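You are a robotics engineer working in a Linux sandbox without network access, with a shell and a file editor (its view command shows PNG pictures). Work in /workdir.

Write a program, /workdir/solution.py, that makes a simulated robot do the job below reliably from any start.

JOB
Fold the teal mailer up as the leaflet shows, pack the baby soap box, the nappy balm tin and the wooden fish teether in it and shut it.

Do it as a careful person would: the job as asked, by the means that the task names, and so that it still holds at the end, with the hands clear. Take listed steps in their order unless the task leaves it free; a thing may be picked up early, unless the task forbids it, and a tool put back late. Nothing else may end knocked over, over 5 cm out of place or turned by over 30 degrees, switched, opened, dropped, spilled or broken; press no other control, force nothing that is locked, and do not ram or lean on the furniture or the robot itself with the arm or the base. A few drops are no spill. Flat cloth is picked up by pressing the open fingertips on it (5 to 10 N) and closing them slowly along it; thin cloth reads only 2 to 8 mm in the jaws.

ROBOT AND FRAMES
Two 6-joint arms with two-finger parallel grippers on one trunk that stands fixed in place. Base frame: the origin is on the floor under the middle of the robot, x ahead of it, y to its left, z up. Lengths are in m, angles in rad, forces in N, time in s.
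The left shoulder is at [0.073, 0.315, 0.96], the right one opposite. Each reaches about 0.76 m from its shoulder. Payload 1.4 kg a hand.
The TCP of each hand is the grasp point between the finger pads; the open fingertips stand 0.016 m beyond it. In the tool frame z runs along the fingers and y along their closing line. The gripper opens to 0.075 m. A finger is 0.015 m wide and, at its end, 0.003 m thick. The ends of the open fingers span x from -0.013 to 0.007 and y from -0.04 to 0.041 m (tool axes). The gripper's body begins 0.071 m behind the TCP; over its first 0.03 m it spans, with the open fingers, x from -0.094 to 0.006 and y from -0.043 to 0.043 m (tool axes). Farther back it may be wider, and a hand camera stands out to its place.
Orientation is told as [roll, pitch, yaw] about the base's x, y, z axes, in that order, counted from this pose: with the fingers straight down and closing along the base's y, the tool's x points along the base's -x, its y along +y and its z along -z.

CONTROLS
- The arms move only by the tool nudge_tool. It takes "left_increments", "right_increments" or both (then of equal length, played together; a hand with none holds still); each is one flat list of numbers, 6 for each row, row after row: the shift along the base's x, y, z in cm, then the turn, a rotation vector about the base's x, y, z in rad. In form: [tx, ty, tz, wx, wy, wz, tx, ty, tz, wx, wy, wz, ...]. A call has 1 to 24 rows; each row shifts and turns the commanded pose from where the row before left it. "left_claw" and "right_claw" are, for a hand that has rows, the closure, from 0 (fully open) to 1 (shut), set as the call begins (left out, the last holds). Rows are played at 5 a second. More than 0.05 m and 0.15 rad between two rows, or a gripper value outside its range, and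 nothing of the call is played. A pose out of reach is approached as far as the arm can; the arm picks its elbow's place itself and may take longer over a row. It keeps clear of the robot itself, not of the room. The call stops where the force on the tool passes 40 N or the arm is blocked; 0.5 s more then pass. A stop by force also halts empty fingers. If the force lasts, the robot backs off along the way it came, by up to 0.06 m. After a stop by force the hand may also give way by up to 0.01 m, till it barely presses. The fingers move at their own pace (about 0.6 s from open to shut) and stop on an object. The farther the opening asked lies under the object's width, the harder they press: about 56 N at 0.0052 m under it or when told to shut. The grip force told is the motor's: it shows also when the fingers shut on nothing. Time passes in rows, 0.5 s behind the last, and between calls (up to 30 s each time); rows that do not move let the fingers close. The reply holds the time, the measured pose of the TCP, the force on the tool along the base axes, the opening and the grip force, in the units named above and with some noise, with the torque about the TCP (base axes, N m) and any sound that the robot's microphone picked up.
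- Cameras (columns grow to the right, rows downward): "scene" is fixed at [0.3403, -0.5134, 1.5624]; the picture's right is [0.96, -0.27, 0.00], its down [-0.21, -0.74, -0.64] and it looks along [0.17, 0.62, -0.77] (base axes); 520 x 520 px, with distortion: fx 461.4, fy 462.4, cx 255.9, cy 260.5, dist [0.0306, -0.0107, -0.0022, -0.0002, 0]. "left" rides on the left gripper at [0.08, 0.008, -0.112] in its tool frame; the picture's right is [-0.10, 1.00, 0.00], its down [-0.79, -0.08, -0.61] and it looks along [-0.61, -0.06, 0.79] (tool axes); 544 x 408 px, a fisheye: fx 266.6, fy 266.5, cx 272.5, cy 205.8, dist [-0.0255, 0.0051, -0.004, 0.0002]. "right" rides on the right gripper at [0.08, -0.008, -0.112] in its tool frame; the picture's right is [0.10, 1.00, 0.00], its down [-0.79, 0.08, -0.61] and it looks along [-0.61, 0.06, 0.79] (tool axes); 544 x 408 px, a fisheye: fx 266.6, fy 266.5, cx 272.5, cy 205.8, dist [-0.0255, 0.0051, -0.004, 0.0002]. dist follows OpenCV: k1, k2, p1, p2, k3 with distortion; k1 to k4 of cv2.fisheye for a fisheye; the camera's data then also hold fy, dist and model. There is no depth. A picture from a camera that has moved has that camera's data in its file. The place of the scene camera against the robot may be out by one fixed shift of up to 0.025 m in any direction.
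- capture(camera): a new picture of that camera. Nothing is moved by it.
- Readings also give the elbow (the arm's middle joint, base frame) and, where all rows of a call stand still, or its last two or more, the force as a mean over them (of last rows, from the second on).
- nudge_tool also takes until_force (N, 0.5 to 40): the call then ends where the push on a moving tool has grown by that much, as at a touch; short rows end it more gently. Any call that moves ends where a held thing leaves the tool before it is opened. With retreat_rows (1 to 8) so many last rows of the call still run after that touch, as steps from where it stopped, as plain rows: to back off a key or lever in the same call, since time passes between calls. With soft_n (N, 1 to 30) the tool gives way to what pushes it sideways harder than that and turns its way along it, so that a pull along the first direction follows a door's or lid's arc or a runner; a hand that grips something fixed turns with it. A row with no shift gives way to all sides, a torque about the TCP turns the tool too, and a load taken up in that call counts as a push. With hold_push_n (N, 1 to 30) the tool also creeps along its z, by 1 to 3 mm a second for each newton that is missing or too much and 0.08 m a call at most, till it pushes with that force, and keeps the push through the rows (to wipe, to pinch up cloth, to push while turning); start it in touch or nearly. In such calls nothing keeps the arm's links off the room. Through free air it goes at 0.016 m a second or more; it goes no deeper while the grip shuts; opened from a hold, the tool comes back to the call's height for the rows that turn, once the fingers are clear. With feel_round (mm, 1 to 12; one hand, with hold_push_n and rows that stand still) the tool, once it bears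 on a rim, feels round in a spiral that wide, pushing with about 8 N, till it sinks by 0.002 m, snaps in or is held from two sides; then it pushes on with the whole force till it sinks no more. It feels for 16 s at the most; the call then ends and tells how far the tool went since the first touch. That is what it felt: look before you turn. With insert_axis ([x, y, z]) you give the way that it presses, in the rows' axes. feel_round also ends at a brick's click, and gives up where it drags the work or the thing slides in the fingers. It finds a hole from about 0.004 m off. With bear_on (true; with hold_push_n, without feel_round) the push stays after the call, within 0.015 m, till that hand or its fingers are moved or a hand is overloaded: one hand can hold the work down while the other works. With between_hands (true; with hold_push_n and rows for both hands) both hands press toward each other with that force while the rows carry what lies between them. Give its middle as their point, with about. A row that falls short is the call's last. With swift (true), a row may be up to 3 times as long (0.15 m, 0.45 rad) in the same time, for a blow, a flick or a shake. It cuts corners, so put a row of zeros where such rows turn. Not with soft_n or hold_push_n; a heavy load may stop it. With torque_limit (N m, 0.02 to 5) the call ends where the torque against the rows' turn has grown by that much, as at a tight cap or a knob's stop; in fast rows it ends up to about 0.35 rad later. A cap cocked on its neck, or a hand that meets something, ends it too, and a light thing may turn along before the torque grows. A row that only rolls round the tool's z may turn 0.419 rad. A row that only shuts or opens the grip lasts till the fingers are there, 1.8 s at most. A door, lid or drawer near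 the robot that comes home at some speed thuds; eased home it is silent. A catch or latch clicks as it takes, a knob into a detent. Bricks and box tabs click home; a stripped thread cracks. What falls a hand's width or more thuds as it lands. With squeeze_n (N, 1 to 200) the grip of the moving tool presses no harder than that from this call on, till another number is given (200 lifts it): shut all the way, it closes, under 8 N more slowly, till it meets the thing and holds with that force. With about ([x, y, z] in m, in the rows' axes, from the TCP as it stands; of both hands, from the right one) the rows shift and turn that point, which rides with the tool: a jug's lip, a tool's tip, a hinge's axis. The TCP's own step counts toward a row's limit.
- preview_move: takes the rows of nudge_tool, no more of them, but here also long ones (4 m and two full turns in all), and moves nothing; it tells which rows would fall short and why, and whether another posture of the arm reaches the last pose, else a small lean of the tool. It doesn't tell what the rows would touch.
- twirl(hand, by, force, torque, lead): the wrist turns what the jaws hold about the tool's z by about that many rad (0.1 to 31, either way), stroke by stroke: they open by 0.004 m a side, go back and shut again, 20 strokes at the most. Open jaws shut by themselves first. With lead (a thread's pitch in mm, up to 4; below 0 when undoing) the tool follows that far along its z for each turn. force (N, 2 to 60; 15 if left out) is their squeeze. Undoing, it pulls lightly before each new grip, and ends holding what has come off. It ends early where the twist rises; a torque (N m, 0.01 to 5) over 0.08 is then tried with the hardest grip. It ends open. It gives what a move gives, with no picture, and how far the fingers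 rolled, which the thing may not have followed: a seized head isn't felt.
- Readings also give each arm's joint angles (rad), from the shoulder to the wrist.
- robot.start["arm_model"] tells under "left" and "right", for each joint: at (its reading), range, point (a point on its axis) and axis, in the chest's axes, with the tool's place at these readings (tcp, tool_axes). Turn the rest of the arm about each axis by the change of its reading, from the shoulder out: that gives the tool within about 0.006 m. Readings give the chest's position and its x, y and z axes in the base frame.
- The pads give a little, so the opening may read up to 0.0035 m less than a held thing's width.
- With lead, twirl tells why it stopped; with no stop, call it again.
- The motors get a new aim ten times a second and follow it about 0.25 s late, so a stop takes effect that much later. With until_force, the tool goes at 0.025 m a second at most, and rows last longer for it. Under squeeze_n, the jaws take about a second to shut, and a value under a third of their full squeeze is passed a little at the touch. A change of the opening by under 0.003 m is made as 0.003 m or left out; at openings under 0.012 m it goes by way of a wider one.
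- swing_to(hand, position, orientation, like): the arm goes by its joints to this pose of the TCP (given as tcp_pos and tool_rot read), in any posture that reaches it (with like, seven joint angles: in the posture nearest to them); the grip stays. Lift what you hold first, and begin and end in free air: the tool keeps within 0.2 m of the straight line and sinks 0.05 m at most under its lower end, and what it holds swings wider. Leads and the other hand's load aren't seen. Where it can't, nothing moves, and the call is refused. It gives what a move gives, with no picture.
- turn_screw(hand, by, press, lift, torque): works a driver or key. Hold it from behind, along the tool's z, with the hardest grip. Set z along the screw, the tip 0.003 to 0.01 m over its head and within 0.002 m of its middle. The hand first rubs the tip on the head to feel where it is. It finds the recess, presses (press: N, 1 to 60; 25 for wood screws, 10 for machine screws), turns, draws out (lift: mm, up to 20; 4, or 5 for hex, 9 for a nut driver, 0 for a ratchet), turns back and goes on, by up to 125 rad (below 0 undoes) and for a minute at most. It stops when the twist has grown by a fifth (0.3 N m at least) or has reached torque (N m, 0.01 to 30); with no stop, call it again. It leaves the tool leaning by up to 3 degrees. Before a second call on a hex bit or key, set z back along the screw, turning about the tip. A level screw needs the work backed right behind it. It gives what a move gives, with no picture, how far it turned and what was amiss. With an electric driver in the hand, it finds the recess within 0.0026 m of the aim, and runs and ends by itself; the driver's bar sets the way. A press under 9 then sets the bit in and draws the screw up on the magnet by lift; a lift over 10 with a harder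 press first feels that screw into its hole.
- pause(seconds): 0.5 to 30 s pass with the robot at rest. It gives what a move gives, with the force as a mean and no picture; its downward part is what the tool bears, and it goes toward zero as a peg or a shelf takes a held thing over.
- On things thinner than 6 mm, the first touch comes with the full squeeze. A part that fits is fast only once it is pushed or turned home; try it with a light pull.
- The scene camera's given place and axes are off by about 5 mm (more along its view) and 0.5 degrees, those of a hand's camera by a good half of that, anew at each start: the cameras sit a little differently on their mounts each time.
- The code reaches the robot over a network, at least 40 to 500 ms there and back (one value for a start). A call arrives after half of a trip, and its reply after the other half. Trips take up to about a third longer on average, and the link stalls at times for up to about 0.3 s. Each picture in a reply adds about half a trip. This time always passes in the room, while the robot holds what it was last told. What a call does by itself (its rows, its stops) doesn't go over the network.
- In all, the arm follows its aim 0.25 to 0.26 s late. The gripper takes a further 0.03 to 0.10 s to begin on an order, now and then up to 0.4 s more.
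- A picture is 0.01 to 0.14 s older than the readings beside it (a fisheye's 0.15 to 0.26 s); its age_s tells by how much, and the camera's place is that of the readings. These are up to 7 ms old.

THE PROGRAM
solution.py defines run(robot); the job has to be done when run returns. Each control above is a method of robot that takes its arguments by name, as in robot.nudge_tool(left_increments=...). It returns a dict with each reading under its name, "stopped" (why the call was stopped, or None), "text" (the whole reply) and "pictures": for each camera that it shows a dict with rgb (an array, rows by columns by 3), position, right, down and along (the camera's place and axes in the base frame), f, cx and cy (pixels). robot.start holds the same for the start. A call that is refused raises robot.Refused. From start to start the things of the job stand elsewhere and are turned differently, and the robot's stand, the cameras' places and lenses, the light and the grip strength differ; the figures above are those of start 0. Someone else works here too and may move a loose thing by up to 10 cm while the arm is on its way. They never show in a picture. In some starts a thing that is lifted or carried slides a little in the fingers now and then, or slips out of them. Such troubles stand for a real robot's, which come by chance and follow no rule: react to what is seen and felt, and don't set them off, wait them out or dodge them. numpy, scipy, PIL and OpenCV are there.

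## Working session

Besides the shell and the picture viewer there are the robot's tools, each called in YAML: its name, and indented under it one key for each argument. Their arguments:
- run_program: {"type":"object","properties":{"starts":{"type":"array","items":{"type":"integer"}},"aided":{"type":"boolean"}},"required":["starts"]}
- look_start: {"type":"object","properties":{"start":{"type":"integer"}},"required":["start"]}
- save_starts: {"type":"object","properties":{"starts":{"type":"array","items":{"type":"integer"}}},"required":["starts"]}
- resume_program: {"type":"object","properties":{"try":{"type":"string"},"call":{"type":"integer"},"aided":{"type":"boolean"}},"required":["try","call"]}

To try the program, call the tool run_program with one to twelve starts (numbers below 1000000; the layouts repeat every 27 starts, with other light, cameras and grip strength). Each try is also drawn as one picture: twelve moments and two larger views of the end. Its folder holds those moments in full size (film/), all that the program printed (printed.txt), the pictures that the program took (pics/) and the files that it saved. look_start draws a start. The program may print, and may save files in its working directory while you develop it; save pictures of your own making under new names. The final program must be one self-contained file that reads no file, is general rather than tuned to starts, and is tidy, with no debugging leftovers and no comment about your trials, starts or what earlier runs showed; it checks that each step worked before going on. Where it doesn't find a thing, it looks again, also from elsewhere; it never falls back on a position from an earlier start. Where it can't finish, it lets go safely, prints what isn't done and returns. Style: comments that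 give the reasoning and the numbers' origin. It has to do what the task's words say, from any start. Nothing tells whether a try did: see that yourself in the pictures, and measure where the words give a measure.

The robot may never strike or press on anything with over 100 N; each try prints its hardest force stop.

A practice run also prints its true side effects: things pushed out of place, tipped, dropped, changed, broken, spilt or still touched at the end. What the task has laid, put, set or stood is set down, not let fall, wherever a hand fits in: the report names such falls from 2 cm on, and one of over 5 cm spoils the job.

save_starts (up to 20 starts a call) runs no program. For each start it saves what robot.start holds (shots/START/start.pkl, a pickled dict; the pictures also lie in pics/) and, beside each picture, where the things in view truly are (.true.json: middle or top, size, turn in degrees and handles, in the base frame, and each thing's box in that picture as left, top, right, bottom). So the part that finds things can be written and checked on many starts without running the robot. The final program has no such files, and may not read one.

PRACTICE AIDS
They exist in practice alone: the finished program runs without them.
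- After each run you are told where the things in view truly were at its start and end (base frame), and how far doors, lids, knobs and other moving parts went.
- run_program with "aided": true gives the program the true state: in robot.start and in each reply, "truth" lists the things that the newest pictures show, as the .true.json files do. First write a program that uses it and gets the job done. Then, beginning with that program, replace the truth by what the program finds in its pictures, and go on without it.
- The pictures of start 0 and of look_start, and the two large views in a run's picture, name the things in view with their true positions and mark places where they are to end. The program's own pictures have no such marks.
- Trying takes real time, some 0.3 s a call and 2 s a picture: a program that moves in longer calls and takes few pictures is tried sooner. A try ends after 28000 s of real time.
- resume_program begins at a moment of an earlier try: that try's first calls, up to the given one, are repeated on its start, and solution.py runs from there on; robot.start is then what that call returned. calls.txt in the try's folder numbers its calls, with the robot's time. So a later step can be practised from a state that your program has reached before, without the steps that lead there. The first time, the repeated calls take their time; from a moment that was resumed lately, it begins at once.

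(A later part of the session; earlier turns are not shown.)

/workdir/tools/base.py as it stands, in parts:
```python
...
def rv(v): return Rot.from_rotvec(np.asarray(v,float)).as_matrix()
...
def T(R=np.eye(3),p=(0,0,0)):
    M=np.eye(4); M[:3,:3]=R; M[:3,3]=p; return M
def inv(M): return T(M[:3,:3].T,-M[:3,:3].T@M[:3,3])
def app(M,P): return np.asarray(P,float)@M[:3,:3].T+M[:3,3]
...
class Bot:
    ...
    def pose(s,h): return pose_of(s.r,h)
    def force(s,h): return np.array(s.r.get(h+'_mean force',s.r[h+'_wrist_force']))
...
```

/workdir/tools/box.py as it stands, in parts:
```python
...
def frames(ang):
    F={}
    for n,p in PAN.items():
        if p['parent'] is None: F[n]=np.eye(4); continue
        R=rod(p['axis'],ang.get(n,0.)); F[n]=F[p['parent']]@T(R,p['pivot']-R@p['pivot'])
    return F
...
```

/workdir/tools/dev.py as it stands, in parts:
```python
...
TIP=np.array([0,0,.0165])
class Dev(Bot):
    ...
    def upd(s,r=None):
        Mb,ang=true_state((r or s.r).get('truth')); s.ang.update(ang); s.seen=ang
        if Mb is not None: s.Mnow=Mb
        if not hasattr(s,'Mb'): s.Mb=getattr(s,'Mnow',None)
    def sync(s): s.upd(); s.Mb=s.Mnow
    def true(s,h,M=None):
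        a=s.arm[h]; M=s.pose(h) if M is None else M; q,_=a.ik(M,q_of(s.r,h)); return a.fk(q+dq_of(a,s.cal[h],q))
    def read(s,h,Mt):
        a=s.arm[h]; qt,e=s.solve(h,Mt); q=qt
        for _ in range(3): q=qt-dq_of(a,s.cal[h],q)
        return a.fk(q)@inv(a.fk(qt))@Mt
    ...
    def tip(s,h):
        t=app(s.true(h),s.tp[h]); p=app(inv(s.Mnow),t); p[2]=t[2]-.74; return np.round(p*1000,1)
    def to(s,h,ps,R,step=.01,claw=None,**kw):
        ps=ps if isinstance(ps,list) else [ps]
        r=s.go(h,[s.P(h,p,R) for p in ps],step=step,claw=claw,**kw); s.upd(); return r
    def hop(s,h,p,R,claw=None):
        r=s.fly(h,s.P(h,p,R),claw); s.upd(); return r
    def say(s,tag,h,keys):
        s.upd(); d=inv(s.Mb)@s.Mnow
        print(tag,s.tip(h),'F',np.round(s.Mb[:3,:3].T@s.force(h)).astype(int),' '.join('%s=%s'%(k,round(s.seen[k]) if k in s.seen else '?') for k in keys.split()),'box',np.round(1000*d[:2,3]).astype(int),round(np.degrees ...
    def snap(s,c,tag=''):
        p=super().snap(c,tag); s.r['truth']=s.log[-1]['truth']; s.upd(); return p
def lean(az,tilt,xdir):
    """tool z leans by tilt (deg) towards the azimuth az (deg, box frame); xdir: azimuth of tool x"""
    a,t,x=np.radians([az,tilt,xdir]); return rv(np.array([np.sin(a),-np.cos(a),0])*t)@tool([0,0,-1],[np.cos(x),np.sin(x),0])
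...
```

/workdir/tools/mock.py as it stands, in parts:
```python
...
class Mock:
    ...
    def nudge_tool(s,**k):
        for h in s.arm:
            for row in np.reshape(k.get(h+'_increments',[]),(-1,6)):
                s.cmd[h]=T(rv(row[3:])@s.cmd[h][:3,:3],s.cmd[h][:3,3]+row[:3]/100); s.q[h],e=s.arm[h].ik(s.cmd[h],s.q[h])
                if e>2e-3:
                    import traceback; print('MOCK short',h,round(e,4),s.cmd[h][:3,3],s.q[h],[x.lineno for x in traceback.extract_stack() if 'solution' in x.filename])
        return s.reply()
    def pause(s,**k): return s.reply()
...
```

```bash
cd /workdir; cat runs/020_start9/calls.txt | tail -4; cat > solution.py <<'E'
import sys; sys.path.insert(0,'/workdir/tools')
from dev import *
@guarded
def run(b,robot):
    b.snap('scene'); b.sync(); z0=-3; K='oR tR iR'
    RR=lean(180,35,-90); op=20; b.tp['right']=TIP+np.array([0,-np.sign(RR[2,1])*(op/2+2.2)/1000,0])
    def arc(a,r): a=np.radians(a); return (103.3+r*np.cos(a),0,z0+r*np.sin(a))
    def fine(): print('     ',b.ang['oR'],b.ang['tR'],b.ang['iR'])
    for top in (10,15,20,30):
        ps=[arc(a,112-a/5) for a in np.arange(5,top+1,5)]
        b.to('right',ps,RR); b.say('to %d'%top,'right',K)
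        b.to('right',ps[::-1][1:]+[arc(1,115)],RR); b.say('   off','right',K)
    b.to('right',(245,0,z0+3),RR); b.say('   out','right',K); fine()
    b.r=robot.pause(seconds=20); b.upd(); fine()
    RR=lean(180,50,-90); b.tp['right']=TIP
    b.hop('right',(240,0,12),RR,claw=1); b.to('right',[(235,0,z0+5),(212,0,z0+5)],RR); b.say('under','right',K)
    b.to('right',[arc(a,108) for a in (10,20,30,40,45)]+[arc(45,80),arc(45,42)],RR); b.say('in','right',K)
    print('n',robot._n)
    for top,hold in ((60,0),(90,0),(90,20),(110,0),(130,0)):
        a0=b.ang['oR']
        ps=[arc(a,42) for a in np.arange(max(35,a0-40),top,10)]+[arc(top,42)]
        b.to('right',ps,RR); b.say('to %d'%top,'right',K)
        if hold: b.r=robot.pause(seconds=hold); b.say(' held','right',K)
        b.to('right',ps[::-1][1:]+[arc(30,80)],RR,step=.02); b.say('   off','right',K); fine()
        b.r=robot.pause(seconds=10); b.upd(); fine()
    b.snap('right'); b.snap('left'); b.snap('scene')
E
python3 tools/mock.py
```

```text
12 26.0 s nudge_tool
13 26.3 s capture
14 26.6 s capture
15 27.0 s capture
calls 33
```

resume_program:
  try: "020_start9"
  call: 11
  aided: true

```text
start 9: the program ran to its end; ended at 169 s after 33 calls; force stops 0; side effects: gift mailer is still touched; picture: runs/021_start9/film.png
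truly, at the start (base frame, m): teal mailer middle [0.333, 0.003, 0.741], turned -91.0 degrees; baby soap box middle [0.469, 0.451, 0.749], turned 64.0 degrees; teal mailer inside top [0.337, 0.003, 0.743], turned -91.0 degrees; nappy balm tin middle [0.491, 0.267, 0.749], turned -99.0 degrees; wooden fish teether middle [0.286, -0.413, 0.749], turned 152.0 degrees; teal mailer right outer wall middle [0.33, -0.13, 0.741], turned to -0.0 degrees (shut 90.0, open 0.0); teal mailer right wall top middle [0.329, -0.162, 0.741], turned to 0.0 degrees (shut 90.0, open 0.0); teal mailer right front ear middle [0.249, -0.119, 0.741], turned to -0.0 degrees (shut 90.0, open 0.0); teal mailer right back ear middle [0.412, -0.123, 0.741], turned to 0.0 degrees (shut 90.0, open 0.0); teal mailer right inner wall middle [0.329, -0.194, 0.741], turned to 0.0 degrees (shut 90.0, open 0.0); teal mailer front wall middle [0.25, 0.005, 0.741], turned to 0.0 degrees (shut 90.0, open 0.0); teal mailer back wall middle [0.416, 0.001, 0.741], turned to -0.0 degrees (shut 90.0, open 0.0); teal mailer left wall top middle [0.337, 0.167, 0.741], turned to 0.0 degrees (shut 90.0, open 0.0); teal mailer left outer wall middle [0.336, 0.135, 0.741], turned to -0.0 degrees (shut 90.0, open 0.0); teal mailer left front ear middle [0.254, 0.128, 0.741], turned to -0.0 degrees (shut 90.0, open 0.0); teal mailer left inner wall middle [0.338, 0.199, 0.741], turned to 0.0 degrees (shut 90.0, open 0.0)
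truly, at the end (base frame, m): teal mailer middle [0.332, -0.006, 0.741], turned -91.0 degrees; baby soap box middle [0.469, 0.451, 0.749], turned 64.0 degrees; teal mailer inside top [0.336, -0.006, 0.743], turned -91.0 degrees; nappy balm tin middle [0.491, 0.267, 0.749], turned -99.0 degrees; wooden fish teether middle [0.286, -0.413, 0.749], turned 152.0 degrees; teal mailer right inner wall middle [0.33, -0.152, 0.823], turned to -18.7 degrees (shut 90.0, open 0.0); teal mailer right wall top middle [0.33, -0.131, 0.799], turned to -3.2 degrees (shut 90.0, open 0.0); teal mailer left outer wall middle [0.335, 0.127, 0.742], turned to 0.0 degrees (shut 90.0, open 0.0); teal mailer right outer wall middle [0.33, -0.119, 0.769], turned to 69.2 degrees (shut 90.0, open 0.0); teal mailer left wall top middle [0.335, 0.159, 0.742], turned to -0.0 degrees (shut 90.0, open 0.0); teal mailer left front ear middle [0.253, 0.119, 0.742], turned to 0.0 degrees (shut 90.0, open 0.0); teal mailer left back ear middle [0.416, 0.116, 0.742], turned to 0.0 degrees (shut 90.0, open 0.0); teal mailer right front ear middle [0.249, -0.128, 0.742], turned to -0.0 degrees (shut 90.0, open 0.0); teal mailer right back ear middle [0.412, -0.131, 0.742], turned to 0.0 degrees (shut 90.0, open 0.0); teal mailer front wall middle [0.25, -0.004, 0.742], turned to 0.1 degrees (shut 90.0, open 0.0); teal mailer left inner wall middle [0.336, 0.191, 0.742], turned to -0.0 degrees (shut 90.0, open 0.0)
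truly, parts that move: teal mailer right outer wall turns from 90 (shut) to 0 (open) degrees: -0 at the start, -0 to 135.6 on the way, 69.2 at the end; teal mailer right wall top turns from 90 (shut) to 0 (open) degrees: 0 at the start, -18.2 to 12.2 on the way, -3.2 at the end; teal mailer right front ear turns from 90 (shut) to 0 (open) degrees: -0 at the start, -0 to -0 on the way, -0 at the end; teal mailer right back ear turns from 90 (shut) to 0 (open) degrees: 0 at the start, 0 to 0 on the way, 0 at the end; teal mailer right inner wall turns from 90 (shut) to 0 (open) degrees: 0 at the start, -33.9 to 11.3 on the way, -18.7 at the end; teal mailer front wall turns from 90 (shut) to 0 (open) degrees: 0 at the start, 0 to 0.1 on the way, 0.1 at the end; teal mailer back wall turns from 90 (shut) to 0 (open) degrees: -0 at the start, -0 to -0 on the way, 0 at the end; teal mailer left wall top turns from 90 (shut) to 0 (open) degrees: 0 at the start, 0 to 0 on the way, -0 at the end
to 10 [211.9  -0.9  16.7] F [ 4  2 -1] oR=8 tR=8 iR=7 box [0 0] 0
   off [216.2  -0.9   3.4] F [ 2 -1  1] oR=6 tR=4 iR=4 box [0 0] 0
to 15 [208.4  -1.   26.2] F [ 4  0 -2] oR=11 tR=10 iR=9 box [0 0] 0
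   off [215.9  -0.6   3.4] F [ 1 -1  2] oR=5 tR=5 iR=4 box [0 0] 0
to 20 [203.8  -0.9  35.7] F [ 3  0 -2] oR=14 tR=12 iR=11 box [0 0] 0
   off [215.6  -1.5   2.6] F [ 0 -2  2] oR=5 tR=5 iR=4 box [0 0] 0
to 30 [192.9  -3.   52.8] F [ 1  2 -3] oR=25 tR=11 iR=10 box [0 0] 0
   off [211.1  -0.5   6.2] F [-1 -2  1] oR=11 tR=3 iR=4 box [1 0] 0
   out [236.3  -1.9   5.9] F [-1 -2  0] oR=9 tR=1 iR=1 box [1 0] 0
      8.6 1.3 1.3
      8.5 1.3 1.3
under [212.4  -0.1  -1.4] F [ 6  0 -2] oR=27 tR=-18 iR=-34 box [2 0] 0
in [123.6  -1.4  35.5] F [1 0 1] oR=66 tR=-2 iR=-15 box [2 0] 0
n 15
to 60 [116.5  -1.3  36.8] F [ 2  2 -2] oR=73 tR=-3 iR=-16 box [2 0] 0
   off [164.7  -2.1  41.5] F [ 0  0 -2] oR=52 tR=-3 iR=-15 box [2 0] 0
      52.1 -2.6 -15.4
      52.3 -2.6 -15.4
to 90 [94.4 -1.9 44.2] F [ 2 -1 -1] oR=102 tR=-3 iR=-16 box [3 0] 0
   off [164.7  -1.9  42. ] F [ 0  0 -2] oR=53 tR=-3 iR=-16 box [3 0] 0
      52.7 -3.0 -16.3
      53.0 -2.9 -16.2
to 90 [94.7 -3.5 45.1] F [ 2  1 -2] oR=101 tR=-3 iR=-18 box [4 0] 1
 held [94.2 -2.7 45.4] F [ 1  1 -1] oR=102 tR=-3 iR=-18 box [4 0] 1
   off [161.9  -1.9  42.9] F [ 1  2 -3] oR=58 tR=-3 iR=-18 box [4 0] 1
      57.8 -3.1 -18.5
      57.8 -3.1 -18.6
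to 110 [78.6 -2.1 43.5] F [1 0 2] oR=119 tR=-3 iR=-18 box [4 0] 1
   off [163.   -2.7  42.5] F [ 1 -1 -2] oR=62 tR=-3 iR=-19 box [5 0] 1
      62.0 -3.1 -18.6
      62.0 -3.1 -18.6
to 130 [65.3 -1.8 35.8] F [3 0 1] oR=136 tR=-3 iR=-19 box [5 0] 1
   off [161.9  -2.5  43.2] F [ 0 -1  0] oR=69 tR=-3 iR=-19 box [5 0] 1
      69.2 -3.2 -18.7
      69.2 -3.2 -18.7
calls 34
```

```bash
cd /workdir; python3 - <<'E'
import json,glob
seen={}
for f in glob.glob('shots/*/pics/000_scene.true.json'):
    for t in json.load(open(f))['things']:
        seen.setdefault(t['name'],t)
for n,t in seen.items():
    if 'left' not in n: print(n,{k:v for k,v in t.items() if k not in('name','box','axis','moves','now')})
E
tail -5 runs/021_start9/calls.txt
cat > solution.py <<'E'
import sys; sys.path.insert(0,'/workdir/tools')
from dev import *
@guarded
def run(b,robot):
    b.snap('scene'); b.sync(); out=[]
    def edge():
        F=frames({k:np.radians(v) for k,v in b.ang.items()})['iR']; return app(F,[.2249,0,-TH/2])*1000+[0,0,1.5]
    e0=edge(); print(e0)
    b.to('right',[(230,0,45)],lean(180,50,-90))
    for name,R,op in (('y',lean(0,0,-90),0),('-x',lean(0,0,0),0),('+x',lean(0,0,155),0),('yopen',lean(0,0,-90),75)):
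        b.hop('right',(e0[0]+110,0,e0[2]+30),R,claw=1-op/75); w=op/2+(5 if name[0]=='y' else 9)
        for h in list(range(2,60,4))+list(range(60,100,5)):
            b.to('right',[(e0[0]+w+14,0,e0[2]+6-h),(e0[0]+w-8,0,e0[2]+6-h)],R,step=.02); b.r=robot.pause(seconds=.5); b.upd()
            e=edge(); M=b.true('right'); p=app(inv(M)@b.Mnow,(e-[0,0,1.5])/1000)*1000; out.append((name,p,M,e,dict(b.ang)))
            w=e0[0]+w-8-e[0]
            w=max(w,3)
            b.to('right',(e0[0]+w+14,0,e0[2]+6-h),R,step=.03)
        b.to('right',(e0[0]+110,0,e0[2]+30),R,step=.03); e0=edge()
    pickle.dump(out,open('probe.pkl','wb'))
E
python3 tools/mock.py
```

```text
teal mailer {'centre': [0.425, -0.005, 0.741], 'size': [0.206, 0.108, 0.003], 'yaw': -33.0, 'tilt': 0, 'foot_top_z': [0.74, 0.743]}
baby soap box {'centre': [0.639, 0.298, 0.749], 'size': [0.075, 0.048, 0.019], 'yaw': 55.0, 'tilt': 0, 'foot_top_z': [0.74, 0.759]}
teal mailer inside {'top': [0.427, -0.002, 0.743], 'size': [0.162, 0.081], 'yaw': -33.0}
nappy balm tin {'centre': [0.313, 0.283, 0.749], 'size': [0.05, 0.05, 0.019], 'yaw': 126.0, 'tilt': 0, 'foot_top_z': [0.74, 0.759]}
wooden fish teether {'centre': [0.446, -0.379, 0.749], 'size': [0.088, 0.046, 0.018], 'yaw': -23.0, 'tilt': 0, 'foot_top_z': [0.74, 0.758]}
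teal mailer front wall {'centre': [0.38, -0.074, 0.741], 'pivot': [0.395, -0.05, 0.741], 'shut_open': [90.0, 0.0]}
teal mailer right front ear {'centre': [0.484, -0.141, 0.741], 'handles': [[0.501, -0.148, 0.741]], 'pivot': [0.463, -0.13, 0.741], 'shut_open': [90.0, 0.0]}
teal mailer lid {'centre': [0.515, 0.133, 0.741], 'pivot': [0.486, 0.089, 0.741], 'shut_open': [90.0, 0.0]}
teal mailer back wall {'centre': [0.471, 0.065, 0.741], 'pivot': [0.455, 0.04, 0.741], 'shut_open': [90.0, 0.0]}
teal mailer tuck flap {'centre': [0.558, 0.198, 0.741], 'handles': [[0.567, 0.212, 0.741]], 'pivot': [0.544, 0.176, 0.741], 'shut_open': [90.0, 0.0]}
teal mailer right outer wall {'centre': [0.32, -0.141, 0.741], 'pivot': [0.327, -0.112, 0.741], 'shut_open': [90.0, 0.0]}
teal mailer right wall top {'centre': [0.312, -0.172, 0.741], 'pivot': [0.313, -0.169, 0.741], 'shut_open': [90.0, 0.0]}
teal mailer right back ear {'centre': [0.401, -0.152, 0.741], 'handles': [[0.393, -0.169, 0.741]], 'pivot': [0.409, -0.13, 0.741], 'shut_open': [90.0, 0.0]}
teal mailer right inner wall {'centre': [0.304, -0.203, 0.741], 'handles': [[0.299, -0.223, 0.741]], 'pivot': [0.311, -0.175, 0.741], 'shut_open': [90.0, 0.0]}
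teal mailer right lid wing {'centre': [0.485, -0.162, 0.741], 'handles': [[0.491, -0.184, 0.741]], 'pivot': [0.488, -0.141, 0.741], 'shut_open': [90.0, 0.0]}
40 156.8 s nudge_tool
41 167.6 s pause
42 167.8 s capture
43 168.2 s capture
44 168.5 s capture
MOCK short right 0.004 [ 0.3282 -0.2629  0.7688] [-0.0193  0.2802  2.4891  0.3388  1.547   2.0595] [13]
MOCK short right 0.0183 [ 0.3284 -0.2452  0.7637] [0.0515 0.303  2.4902 0.3151 1.5467 2.0595] [13]
MOCK short right 0.0272 [ 0.3286 -0.2341  0.7638] [0.0954 0.3059 2.4855 0.3169 1.5467 2.0595] [13]
MOCK short right 0.0359 [ 0.3288 -0.223   0.7638] [0.1386 0.31   2.479  0.3193 1.5467 2.0595] [13]
MOCK short right 0.0232 [ 0.3285 -0.2391  0.7637] [0.0755 0.3045 2.4879 0.3159 1.5467 2.0595] [17]
MOCK short right 0.0232 [ 0.3284 -0.2392  0.7598] [0.0755 0.3204 2.4909 0.2974 1.5467 2.0595] [13]
MOCK short right 0.032 [ 0.3286 -0.2281  0.7599] [0.1191 0.3238 2.4852 0.2997 1.5467 2.0595] [13]
MOCK short right 0.0406 [ 0.3288 -0.217   0.7599] [0.1617 0.3284 2.4776 0.3027 1.5467 2.0595] [13]
MOCK short right 0.0232 [ 0.3284 -0.2392  0.7598] [0.0755 0.3204 2.4909 0.2974 1.5467 2.0595] [17]
MOCK short right 0.0232 [ 0.3283 -0.2392  0.7559] [0.0755 0.3366 2.4937 0.2789 1.5467 2.0595] [13]
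MOCK short right 0.032 [ 0.3285 -0.2281  0.7559] [0.1191 0.3399 2.4879 0.2813 1.5467 2.0595] [13]
MOCK short right 0.0406 [ 0.3287 -0.217   0.756 ] [0.1617 0.3443 2.4804 0.2844 1.5467 2.0595] [13]
MOCK short right 0.0232 [ 0.3283 -0.2392  0.7559] [0.0755 0.3366 2.4937 0.2789 1.5467 2.0595] [17]
MOCK short right 0.0232 [ 0.3282 -0.2392  0.752 ] [0.0755 0.3529 2.4961 0.2605 1.5467 2.0595] [13]
MOCK short right 0.032 [ 0.3284 -0.2281  0.752 ] [0.1191 0.3562 2.4904 0.263  1.5467 2.0595] [13]
MOCK short right 0.0406 [ 0.3286 -0.217   0.7521] [0.1617 0.3605 2.4828 0.2663 1.5467 2.0595] [13]
MOCK short right 0.0232 [ 0.3282 -0.2392  0.752 ] [0.0755 0.3529 2.4961 0.2605 1.5467 2.0595] [17]
MOCK short right 0.0232 [ 0.3281 -0.2392  0.748 ] [0.0755 0.3695 2.4983 0.2422 1.5467 2.0595] [13]
MOCK short right 0.032 [ 0.3283 -0.2281  0.7481] [0.1191 0.3727 2.4925 0.2448 1.5467 2.0595] [13]
MOCK short right 0.0406 [ 0.3285 -0.217   0.7481] [0.1617 0.3769 2.485  0.2482 1.5467 2.0595] [13]
```

```bash
cd /workdir; python3 - <<'E'
s=open('/workdir/solution.py').read()
s=s.replace("('+x',lean(0,0,155),0),","('d',lean(0,0,-45),0),")
s+='''    b.to('left',(-70,0,120),lean(0,30,-90))
    print(robot.preview_move(right_increments=[0,4,0,0,0,0]*10))
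    print(robot.preview_move(right_increments=[0,40,0,0,0,0,0,-40,0,0,0,0,-30,0,0,0,0,0])['text'])
    b.snap('left'); b.snap('right')
'''
open('/workdir/solution.py','w').write(s)
E
python3 tools/mock.py 2>&1 | tail -3
```

```text
    print(robot.preview_move(right_increments=[0,4,0,0,0,0]*10))
          ^^^^^^^^^^^^^^^^^^
AttributeError: 'Mock' object has no attribute 'preview_move'
```

resume_program:
  try: "021_start9"
  call: 41
  aided: true

```text
start 9: the program ran to its end; ended at 522 s after 291 calls; force stops 0; side effects: none; picture: runs/022_start9/film.png
truly, at the start (base frame, m): teal mailer middle [0.333, 0.003, 0.741], turned -91.0 degrees; baby soap box middle [0.469, 0.451, 0.749], turned 64.0 degrees; teal mailer inside top [0.337, 0.003, 0.743], turned -91.0 degrees; nappy balm tin middle [0.491, 0.267, 0.749], turned -99.0 degrees; wooden fish teether middle [0.286, -0.413, 0.749], turned 152.0 degrees; teal mailer right outer wall middle [0.33, -0.13, 0.741], turned to -0.0 degrees (shut 90.0, open 0.0); teal mailer right wall top middle [0.329, -0.162, 0.741], turned to 0.0 degrees (shut 90.0, open 0.0); teal mailer right front ear middle [0.249, -0.119, 0.741], turned to -0.0 degrees (shut 90.0, open 0.0); teal mailer right back ear middle [0.412, -0.123, 0.741], turned to 0.0 degrees (shut 90.0, open 0.0); teal mailer right inner wall middle [0.329, -0.194, 0.741], turned to 0.0 degrees (shut 90.0, open 0.0); teal mailer front wall middle [0.25, 0.005, 0.741], turned to 0.0 degrees (shut 90.0, open 0.0); teal mailer back wall middle [0.416, 0.001, 0.741], turned to -0.0 degrees (shut 90.0, open 0.0); teal mailer left wall top middle [0.337, 0.167, 0.741], turned to 0.0 degrees (shut 90.0, open 0.0); teal mailer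 left outer wall middle [0.336, 0.135, 0.741], turned to -0.0 degrees (shut 90.0, open 0.0); teal mailer left front ear middle [0.254, 0.128, 0.741], turned to -0.0 degrees (shut 90.0, open 0.0); teal mailer left inner wall middle [0.338, 0.199, 0.741], turned to 0.0 degrees (shut 90.0, open 0.0)
truly, at the end (base frame, m): teal mailer middle [0.332, -0.011, 0.742], turned -91.0 degrees; baby soap box middle [0.469, 0.451, 0.749], turned 64.0 degrees; teal mailer inside top [0.336, -0.011, 0.743], turned -91.0 degrees; nappy balm tin middle [0.491, 0.267, 0.749], turned -99.0 degrees; wooden fish teether middle [0.286, -0.413, 0.749], turned 152.0 degrees; teal mailer left outer wall middle [0.334, 0.121, 0.742], turned to 0.1 degrees (shut 90.0, open 0.0); teal mailer right inner wall middle [0.329, -0.204, 0.766], turned to -14.5 degrees (shut 90.0, open 0.0); teal mailer left wall top middle [0.334, 0.154, 0.742], turned to -0.0 degrees (shut 90.0, open 0.0); teal mailer left back ear middle [0.415, 0.111, 0.742], turned to 0.1 degrees (shut 90.0, open 0.0); teal mailer left front ear middle [0.252, 0.114, 0.742], turned to 0.2 degrees (shut 90.0, open 0.0); teal mailer left inner wall middle [0.335, 0.185, 0.742], turned to -0.0 degrees (shut 90.0, open 0.0); teal mailer right wall top middle [0.329, -0.172, 0.763], turned to -3.5 degrees (shut 90.0, open 0.0); teal mailer back wall middle [0.415, -0.013, 0.742], turned to 0.0 degrees (shut 90.0, open 0.0); teal mailer front wall middle [0.249, -0.01, 0.742], turned to 0.1 degrees (shut 90.0, open 0.0); teal mailer right outer wall middle [0.33, -0.142, 0.752], turned to 20.9 degrees (shut 90.0, open 0.0); teal mailer left lid wing middle [0.499, 0.099, 0.742], turned to 0.0 degrees (shut 90.0, open 0.0)
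truly, parts that move: teal mailer right outer wall turns from 90 (shut) to 0 (open) degrees: -0 at the start, -0 to 135.6 on the way, 20.9 at the end; teal mailer right wall top turns from 90 (shut) to 0 (open) degrees: 0 at the start, -18.2 to 12.2 on the way, -3.5 at the end; teal mailer right front ear turns from 90 (shut) to 0 (open) degrees: -0 at the start, -0 to -0 on the way, 0 at the end; teal mailer right back ear turns from 90 (shut) to 0 (open) degrees: 0 at the start, 0 to 0 on the way, 0 at the end; teal mailer right inner wall turns from 90 (shut) to 0 (open) degrees: 0 at the start, -46.7 to 11.3 on the way, -14.5 at the end; teal mailer front wall turns from 90 (shut) to 0 (open) degrees: 0 at the start, 0 to 0.1 on the way, 0.1 at the end; teal mailer back wall turns from 90 (shut) to 0 (open) degrees: -0 at the start, -0 to -0 on the way, 0 at the end; teal mailer left wall top turns from 90 (shut) to 0 (open) degrees: 0 at the start, -0.1 to 0 on the way, -0 at the end
8], 'yaw': 152.0, 'tilt': 0, 'foot_top_z': [0.74, 0.758]}, {'name': 'teal mailer left outer wall', 'centre': [0.334, 0.121, 0.742], 'moves': 'turns', 'axis': [1.0, -0.02, 0.0], 'pivot': [0.333, 0.092, 0.742], 'now': 0.1, 'shut_open': [90.0, 0.0]}, {'name': 'teal mailer right inner wall', 'centre': [0.329, -0.204, 0.766], 'handles': [[0.329, -0.224, 0.767]], 'moves': 'turns', 'axis': [-1.0, 0.02, 0.0], 'pivot': [0.329, -0.175, 0.764], 'now': -14.5, 'shut_open': [90.0, 0.0]}, {'name': 'teal mailer left wall top', 'centre': [0.334, 0.154, 0.742], 'moves': 'turns', 'axis': [1.0, -0.02, 0.0], 'pivot': [0.334, 0.15, 0.742], 'now': -0.0, 'shut_open': [90.0, 0.0]}, {'name': 'teal mailer left back ear', 'centre': [0.415, 0.111, 0.742], 'handles': [[0.412, 0.129, 0.742]], 'moves': 'turns', 'axis':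 [1.0, -0.02, 0.0], 'pivot': [0.417, 0.087, 0.742], 'now': 0.1, 'shut_open': [90.0, 0.0]}, {'name': 'teal mailer left front ear', 'centre': [0.252, 0.114, 0.742], 'handles': [[0.256, 0.132, 0.742]], 'moves': 'turns', 'axis': [1.0, -0.02, 0.0], 'pivot': [0.25, 0.09, 0.742], 'now': 0.2, 'shut_open': [90.0, 0.0]}, {'name': 'teal mailer left inner wall', 'centre': [0.335, 0.185, 0.742], 'handles': [[0.335, 0.206, 0.742]], 'moves': 'turns', 'axis': [1.0, -0.02, 0.0], 'pivot': [0.334, 0.157, 0.742], 'now': -0.0, 'shut_open': [90.0, 0.0]}, {'name': 'teal mailer right wall top', 'centre': [0.329, -0.172, 0.763], 'moves': 'turns', 'axis': [-1.0, 0.02, 0.0], 'pivot': [0.329, -0.169, 0.762], 'now': -3.5, 'shut_open': [90.0, 0.0]}, {'name': 'teal mailer back wall', 'centre': [0.415, -0.013, 0.742], 'moves': 'turns', 'axis': [-0.02, -1.0, 0.0], 'pivot': [0.386, -0.012, 0.741], 'now': 0.0, 'shut_open': [90.0, 0.0]}, {'name': 'teal mailer front wall', 'centre': [0.249, -0.01, 0.742], 'moves': 'turns', 'axis': [0.02, 1.0, 0.0], 'pivot': [0.278, -0.01, 0.742], 'now': 0.1, 'shut_open': [90.0, 0.0]}, {'name': 'teal mailer right outer wall', 'centre': [0.33, -0.142, 0.752], 'moves': 'turns', 'axis': [-1.0, 0.02, 0.0], 'pivot': [0.33, -0.115, 0.742], 'now': 20.9, 'shut_open': [90.0, 0.0]}, {'name': 'teal mailer left lid wing', 'centre': [0.499, 0.099, 0.742], 'handles': [[0.51, 0.119, 0.742]], 'moves': 'turns', 'axis': [1.0, -0.02, 0.0], 'pivot': [0.496, 0.078, 0.742], 'now': 0.0, 'shut_open': [90.0, 0.0]}], 'pictures': {}}
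right hand would fall short: row 1, 2, 3 (row 1: the arm would meet the other arm; short by 0.093 m and 0.0 rad; no clear posture reaches the last pose from here)
calls 292
```

```bash
cd /workdir; grep -o "'text': [^}]*" runs/022_start9/printed.txt | cut -c1-600; python3 - <<'E'
import pickle,numpy as np
np.set_printoptions(suppress=True,precision=1,linewidth=200)
o=pickle.load(open('runs/022_start9/probe.pkl','rb'))
for name,p,M,e,a in o[:50]: print(name,p,e[[0,2]],a['oR'],a['tR'],a['iR'])
E
```

```text
'text': 'right hand would fall short: row 8, 9, 10 (row 8: the arm would meet the other arm; short by 0.011 m and 0.0 rad; no clear posture reaches the last pose from here)', 'right hand would fall short': 'row 8, 9, 10 (row 8: the arm would meet the other arm; short by 0.011 m and 0.0 rad; no clear posture reaches the last pose from here)', 'truth': [{'name': 'teal mailer', 'centre': [0.332, -0.011, 0.742], 'size': [0.206, 0.108, 0.003], 'yaw': -91.0, 'tilt': 0, 'foot_top_z': [0.74, 0.743]
y [ 0.2 -5.  20.9] [166.2 102.7] 69.2 -3.2 -18.7
y [-0.  -7.  17.5] [166.8 102.2] 69.2 -3.4 -19.3
y [-0.1  0.7 11.9] [161.2 102.7] 76.2 -5.5 -26.7
y [ 0.9  0.8 10.5] [161.2 101.7] 77.3 -5.9 -29.1
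y [-0.8  1.9  5. ] [161.2 102.8] 76.1 -5.3 -26.6
y [0.5 1.3 7. ] [161.2  95.8] 82.2 -9.4 -39.1
y [-0.1  1.7  3.4] [159.7  95.3] 84.0 -10.0 -41.2
y [ 1.3  5.5 -1.9] [155.7  96.7] 87.0 -10.4 -42.5
y [  0.1   8.7 -15.5] [154.5 106.1] 80.1 -5.6 -27.0
y [  1.6   9.1 -16.1] [158.8 103.7] 77.9 -5.5 -27.6
y [  0.5  12.4 -24.6] [153.8 106.7] 80.2 -5.7 -26.2
y [  1.   13.2 -26. ] [157.6 104.4] 78.6 -6.0 -27.1
y [ -1.1  12.7 -32. ] [157.3 105.6] 77.5 -5.3 -24.6
y [  0.1  12.9 -32.4] [159.8 103.7] 76.8 -5.6 -26.1
y [  0.4  15.5 -38.9] [155.3 105.5] 80.0 -5.9 -27.5
y [  0.8  16.2 -40.4] [156.4 104.5] 79.9 -6.1 -28.6
y [  0.6  18.1 -45.6] [156.4 104.8] 79.4 -5.9 -27.6
y [  0.7  20.1 -49.9] [157.5 104.2] 78.9 -5.9 -27.8
y [  0.6  19.7 -50.5] [157.6 100.9] 82.0 -7.8 -34.2
y [ -0.3  20.6 -52.2] [156.7  97.3] 85.7 -9.9 -40.9
y [  1.4  23.  -56. ] [155.7  96.1] 87.4 -10.7 -43.4
y [  1.4  24.9 -62.4] [156.2  97.7] 85.9 -9.8 -40.7
y [  0.9  24.8 -62.5] [158.3  92.1] 87.2 -11.8 -46.7
-x [ 2.5  1.5 19.5] [178.   91.3] 65.9 -5.9 -25.6
-x [-4.   0.6 13.6] [169.2  94.1] 74.8 -7.6 -33.5
-x [-9.7  2.   7.5] [164.3  96.8] 78.2 -7.9 -34.5
-x [-13.6   1.9   3. ] [164.7  96.8] 77.8 -7.8 -34.1
-x [-17.3   1.4  -1.1] [165.3  97. ] 77.0 -7.5 -33.1
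-x [-20.8   1.8  -4.8] [167.6  95.8] 75.3 -7.3 -32.4
-x [-25.    1.4  -9.5] [165.3  95.3] 78.3 -8.4 -35.9
-x [-28.4   0.9 -13.1] [166.1  96.4] 76.5 -7.5 -33.1
-x [-32.4   1.4 -17.7] [165.6  95.7] 77.6 -8.0 -34.9
-x [-35.    1.3 -20.5] [166.5  96. ] 76.4 -7.6 -33.4
-x [-38.6  -0.  -24.4] [166.1  96.6] 76.4 -7.4 -32.9
-x [-41.9   0.9 -27.9] [167.   95.2] 76.4 -7.8 -34.1
-x [-46.9   1.1 -31.8] [165.3  96. ] 77.7 -8.0 -34.7
-x [-53.    0.9 -36.2] [163.2  96.4] 79.7 -8.5 -36.2
-x [-63.6  -0.4 -40.4] [159.5  95.7] 84.0 -9.9 -40.8
-x [-71.2   0.  -42.7] [162.8  95.8] 80.6 -8.9 -37.7
-x [-81.8   2.  -46.8] [159.6  95.3] 84.2 -10.1 -41.4
-x [-93.9   0.8 -52.7] [157.5  95.5] 86.0 -10.5 -42.7
-x [-94.1   1.4 -59.6] [168.5  98.2] 72.0 -5.5 -26.7
-x [-94.6   0.7 -62.6] [170.6  96.7] 70.7 -5.7 -26.4
-x [-95.3  -0.7 -69.8] [168.8  99. ] 70.6 -5.1 -24.0
-x [-94.5  -1.7 -73.9] [170.7  97.8] 69.4 -5.0 -23.8
-x [-94.9   0.4 -80.6] [169.3  98.8] 70.2 -5.0 -23.7
d [ 5.6 -4.3 19.9] [171.1  97.6] 69.1 -5.0 -23.6
d [-2.1  3.2 11.6] [157.2 102.7] 80.9 -6.9 -31.5
d [-2.   3.6 11.7] [163.6  99.3] 76.9 -6.7 -30.9
d [-3.1  4.2 10.4] [162.1  95.6] 81.4 -9.2 -38.6
```

```bash
cd /workdir; python3 - <<'E'
import pickle,numpy as np,cv2,glob
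np.set_printoptions(suppress=True,precision=1,linewidth=200)
o=pickle.load(open('runs/022_start9/probe.pkl','rb'))
for name,p,M,e,a in o[50:]: print(name,p,a['oR'],a['iR'],end=' | ')
f=sorted(glob.glob('runs/022_start9/pics/*_left.png'))[-1]; g=sorted(glob.glob('runs/022_start9/pics/*_right.png'))[-1]
a=cv2.imread(f);b=cv2.imread(g)
cv2.imwrite('v/a.png',cv2.resize(np.hstack([a,b]),None,fx=1.6,fy=1.6,interpolation=cv2.INTER_CUBIC))
E
```

```text
d [-5.2  6.7  5.8] 82.8 -39.3 | d [-7.2  9.8  1.8] 83.0 -39.2 | d [-8.9 12.2 -2.1] 84.5 -41.2 | d [-12.3  12.9  -6.4] 82.5 -38.2 | d [-15.6  18.4  -9.3] 87.1 -43.3 | d [-19.6  21.8 -14.8] 86.4 -42.2 | d [-22.8  24.9 -19.3] 83.6 -39.6 | d [-24.8  27.1 -22.2] 83.7 -41.2 | d [-26.9  30.2 -26.4] 84.6 -41.1 | d [-30.5  33.1 -30.4] 85.9 -42.6 | d [-35.   37.5 -35.4] 85.9 -41.6 | d [-36.4  38.1 -36.8] 82.9 -39.8 | d [-41.   44.1 -41.5] 87.8 -43.9 | d [-43.6  47.  -46.8] 83.0 -39.0 | d [-50.   53.4 -50.7] 90.0 -45.3 | d [-51.2  56.5 -62.6] 77.7 -27.9 | d [-52.4  57.1 -67.3] 75.4 -25.4 | d [-54.5  56.7 -68.5] 79.4 -33.4 | d [-53.5  56.8 -68.8] 79.3 -38.3 | yopen [ 2.4 24.6 20.1] 66.4 -25.6 | yopen [ 2.1 17.5 15.4] 66.4 -25.6 | yopen [ 1.5 10.  10.1] 66.4 -25.6 | yopen [3.9 2.2 6.8] 66.2 -25.6 | yopen [ 3.2 -6.9  2.9] 66.2 -25.6 | yopen [  4.  -15.   -1.5] 66.2 -25.6 | yopen [  2.4 -16.1  -6.1] 66.0 -25.6 | yopen [  4.1 -19.4  -5.6] 63.4 -25.6 | yopen [  4.4 -24.   -4.9] 60.0 -25.6 | yopen [  4.6 -26.4  -5.1] 57.6 -25.6 | yopen [  5.4 -32.4  -3.6] 53.8 -25.6 | yopen [  3.8 -33.2  -5.8] 52.4 -25.6 | yopen [  4.1 -33.8 -10.8] 52.4 -25.4 | yopen [  3.8 -33.6 -15.4] 52.4 -25.2 | yopen [  4.8 -33.9 -18.7] 52.4 -25.0 | yopen [  6.  -34.1 -21.5] 52.4 -24.8 | yopen [  3.9 -33.9 -27.1] 52.4 -24.6 | yopen [  3.5 -38.9   0.9] 34.1 -24.1 | yopen [  3.1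 -41.4   5.7] 28.3 -22.8 | yopen [  3.3 -41.7  12. ] 17.5 -15.9 | yopen [  4.9 -56.9  21.9] 17.9 -26.2 | yopen [  5.2 -57.3  20.5] 10.5 -18.9 | yopen [  5.1 -57.8  18. ] 3.3 -8.4 | 
```

View /workdir/v/a.png

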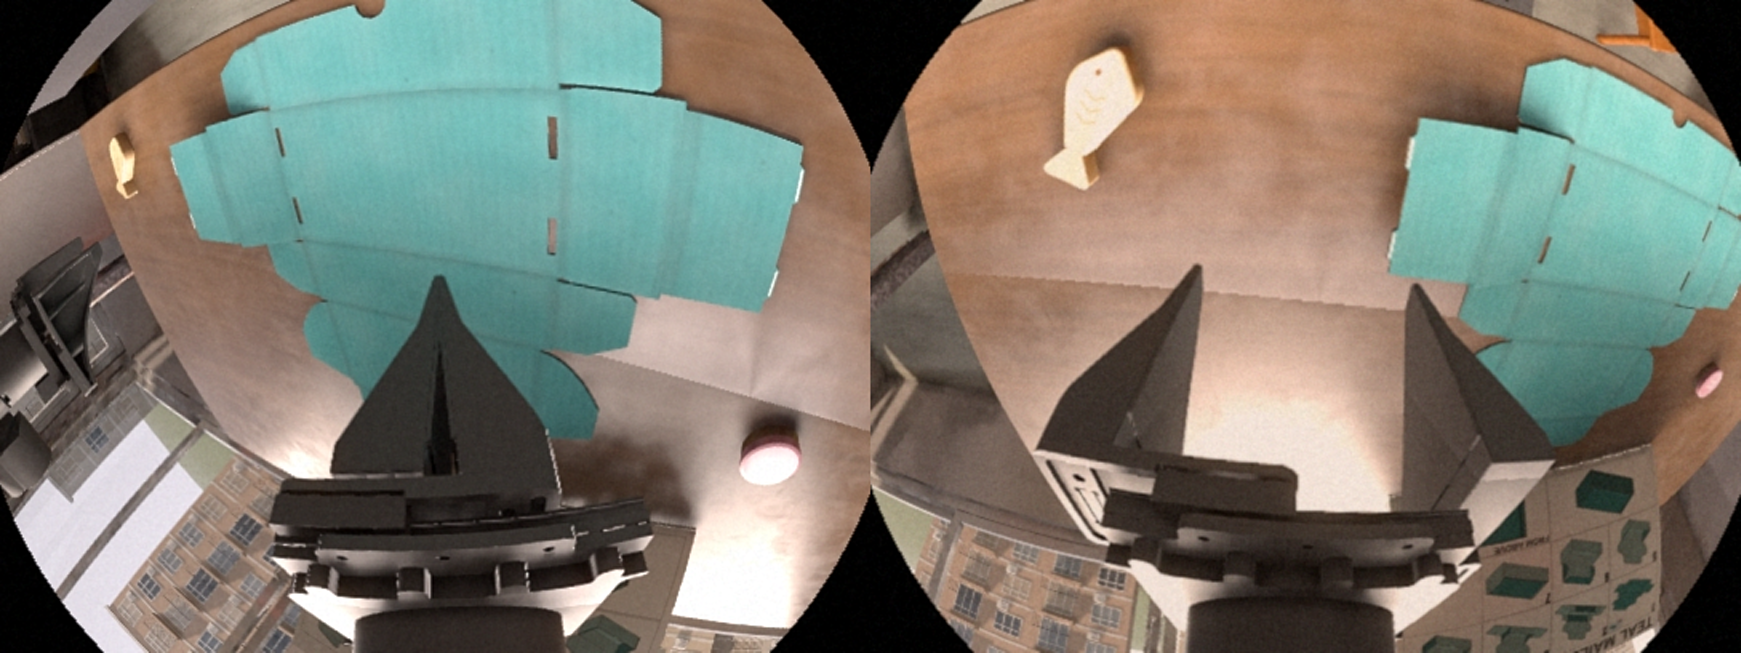

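```bash
cd /workdir; cat >> tools/dev.py <<'E'
def _F(s,h): return s.Mb[:3,:3].T@s.force(h)
Dev.F=_F
def _press(s,h,p,R,n):
    s.to(h,[(p[0],p[1],12),(p[0],p[1],1,0,0,-n/2)],R,step=.006); f=n/2
    for _ in range(3):
        e=n-s.F(h)[2]
        if abs(e)<3: break
        f+=e*.8; s.to(h,(p[0],p[1],1,0,0,-f),R,step=.006)
    print('press',s.tip(h),np.round(s.F(h)))
Dev.press=_press
def _finger(s,h,R,op):
    s.tp[h]=TIP+np.array([-.001,-np.sign(R[2,1])*(op/2+1.5)/1000 if op else 0,0]); return 1-op/75
Dev.finger=_finger
def ori(az,tilt,xdir):
    """the hand's body lies towards azimuth az (deg, box frame) from the tip"""
    return lean(az+180,tilt,xdir)
E
cat > solution.py <<'E'
import sys; sys.path.insert(0,'/workdir/tools')
from dev import *
@guarded
def run(b,robot):
    b.hop('right',(200,-40,120),lean(0,0,-60),claw=1)
    R=ori(-135,20,-135); b.hop('left',(0,0,40),R,claw=1); b.press('left',(0,0),R,8)
    b.to('left',[(0,0,1,0,3,-9),(0,68,1,0,3,-9)],R); b.say('drag','left',''); b.to('left',(0,68,40),R); b.sync()
    RL=ori(180,45,-90)
    b.hop('left',(5,40,50),RL,claw=1); b.press('left',(5,40),RL,22)
    print('n',robot._n)
    K='F'; U=30
    for tilt,op,N in ((20,16,10),(10,0,12),(30,16,12)):
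        RR=rv([0,.3,0])@ori(-90,tilt,0); c=b.finger('right',RR,op)
        b.hop('right',(U,-122,40),RR,claw=c); b.snap('scene'); b.sync()
        z0=b.touch('right',(U,-119),RR); print('==',tilt,op,N,'table',z0,b.force('right'))
        def arc(a,r,f=0): a=np.radians(a); return (U,-54-r*np.cos(a),z0+r*np.sin(a),0,f*np.cos(a),-f*np.sin(a))
        b.to('right',[(U,-119,z0,0,0,-1),(U,-114,z0,0,N,-1)],RR,step=.003)
        L=[]
        for a in (2,4,6,9,12,16,20,25,30,40,50):
            t=b.tip('right'); f=b.F('right'); L.append([t[1],t[2]-z0,f[1],f[2],b.ang['F']])
            if t[1]>-108 and t[2]-z0>np.radians(b.ang['F'])*55+3: break
            b.to('right',arc(a,60,N),RR,step=.003)
        print(np.round(L,1).T); t=b.tip('right')
        b.to('right',(U,-130,t[2]),RR); b.say('off','right',K); print(b.ang['F']); b.to('right',(U,-130,40),RR)
        if b.ang['F']>5: break
    b.snap('right'); b.snap('left'); b.snap('scene')
E
python3 tools/mock.py .06
```

```text
calls 34
```

run_program:
  starts: [9]
  aided: true

```text
start 9: the program ran to its end; ended at 13 s after 8 calls; force stops 1, the hardest at 40 N; side effects: gift mailer is still touched; picture: runs/023_start9/film.png
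truly, at the start (base frame, m): teal mailer middle [0.333, 0.003, 0.741], turned -91.0 degrees; baby soap box middle [0.469, 0.451, 0.749], turned 64.0 degrees; teal mailer inside top [0.337, 0.003, 0.743], turned -91.0 degrees; nappy balm tin middle [0.491, 0.267, 0.749], turned -99.0 degrees; wooden fish teether middle [0.286, -0.413, 0.749], turned 152.0 degrees; teal mailer right outer wall middle [0.33, -0.13, 0.741], turned to -0.0 degrees (shut 90.0, open 0.0); teal mailer right wall top middle [0.329, -0.162, 0.741], turned to 0.0 degrees (shut 90.0, open 0.0); teal mailer right front ear middle [0.249, -0.119, 0.741], turned to -0.0 degrees (shut 90.0, open 0.0); teal mailer right back ear middle [0.412, -0.123, 0.741], turned to 0.0 degrees (shut 90.0, open 0.0); teal mailer right inner wall middle [0.329, -0.194, 0.741], turned to 0.0 degrees (shut 90.0, open 0.0); teal mailer front wall middle [0.25, 0.005, 0.741], turned to 0.0 degrees (shut 90.0, open 0.0); teal mailer back wall middle [0.416, 0.001, 0.741], turned to -0.0 degrees (shut 90.0, open 0.0); teal mailer left wall top middle [0.337, 0.167, 0.741], turned to 0.0 degrees (shut 90.0, open 0.0); teal mailer left outer wall middle [0.336, 0.135, 0.741], turned to -0.0 degrees (shut 90.0, open 0.0); teal mailer left front ear middle [0.254, 0.128, 0.741], turned to -0.0 degrees (shut 90.0, open 0.0); teal mailer left inner wall middle [0.338, 0.199, 0.741], turned to 0.0 degrees (shut 90.0, open 0.0)
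truly, at the end (base frame, m): teal mailer middle [0.336, 0.004, 0.741], turned -92.0 degrees; baby soap box middle [0.469, 0.451, 0.749], turned 64.0 degrees; teal mailer inside top [0.34, 0.004, 0.743], turned -92.0 degrees; nappy balm tin middle [0.491, 0.267, 0.749], turned -99.0 degrees; wooden fish teether middle [0.286, -0.413, 0.749], turned 152.0 degrees; teal mailer front wall middle [0.253, 0.006, 0.742], turned to 0.3 degrees (shut 90.0, open 0.0); teal mailer back wall middle [0.419, 0.002, 0.742], turned to 0.0 degrees (shut 90.0, open 0.0); teal mailer left outer wall middle [0.34, 0.136, 0.742], turned to 0.5 degrees (shut 90.0, open 0.0); teal mailer left front ear middle [0.258, 0.13, 0.742], turned to 0.0 degrees (shut 90.0, open 0.0); teal mailer right inner wall middle [0.331, -0.193, 0.742], turned to -0.0 degrees (shut 90.0, open 0.0); teal mailer right outer wall middle [0.332, -0.128, 0.742], turned to 0.0 degrees (shut 90.0, open 0.0); teal mailer right wall top middle [0.331, -0.161, 0.742], turned to -0.0 degrees (shut 90.0, open 0.0); teal mailer left back ear middle [0.421, 0.125, 0.742], turned to 0.0 degrees (shut 90.0, open 0.0); teal mailer right front ear middle [0.251, -0.117, 0.742], turned to 0.1 degrees (shut 90.0, open 0.0); teal mailer left wall top middle [0.341, 0.169, 0.742], turned to -0.0 degrees (shut 90.0, open 0.0); teal mailer right back ear middle [0.414, -0.122, 0.742], turned to 0.1 degrees (shut 90.0, open 0.0)
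truly, parts that move: teal mailer right outer wall turns from 90 (shut) to 0 (open) degrees: -0 at the start, -0 to -0 on the way, 0 at the end; teal mailer right wall top turns from 90 (shut) to 0 (open) degrees: 0 at the start, 0 to 0 on the way, -0 at the end; teal mailer right front ear turns from 90 (shut) to 0 (open) degrees: -0 at the start, -0 to 0.1 on the way, 0.1 at the end; teal mailer right back ear turns from 90 (shut) to 0 (open) degrees: 0 at the start, 0 to 0.1 on the way, 0.1 at the end; teal mailer right inner wall turns from 90 (shut) to 0 (open) degrees: 0 at the start, 0 to 0 on the way, -0 at the end; teal mailer front wall turns from 90 (shut) to 0 (open) degrees: 0 at the start, 0 to 0.3 on the way, 0.3 at the end; teal mailer back wall turns from 90 (shut) to 0 (open) degrees: -0 at the start, -0 to -0 on the way, 0 at the end; teal mailer left wall top turns from 90 (shut) to 0 (open) degrees: 0 at the start, 0 to 0 on the way, -0 at the end
press [-2.  -2.3  4.9] [-3. -2.  7.]
  ! ['stopped in row 9 (left hand): the force on the tool passed its limit at 40 N (the readings are from after the stop); the commanded pose is now the measured one']
ABORT at line [7]
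calls 9
```

```bash
cd /workdir; python3 - <<'E'
s=open('/workdir/solution.py').read()
a=s.index("    R=ori(-135"); e=s.index("    RL=ori(180")
s=s[:a]+'''    R=lean(0,0,-90); b.hop('left',(0,-20,40),R,claw=.5); b.to('left',[(0,-20,10),(0,-20,2)],R,step=.006)
    for k in range(2):
        b.r=robot.nudge_tool(left_increments=[0.]*18+[.4,0,0,0,0,0]*11,hold_push_n=6.); b.say('drag','left',''); print(b.r['left_tcp_pos'])
    b.cmd['left']=b.pose('left'); b.to('left',(0,68,40),R); b.sync()
'''+s[e:]
open('/workdir/solution.py','w').write(s)
E
python3 tools/mock.py .06
```

```text
calls 32
```

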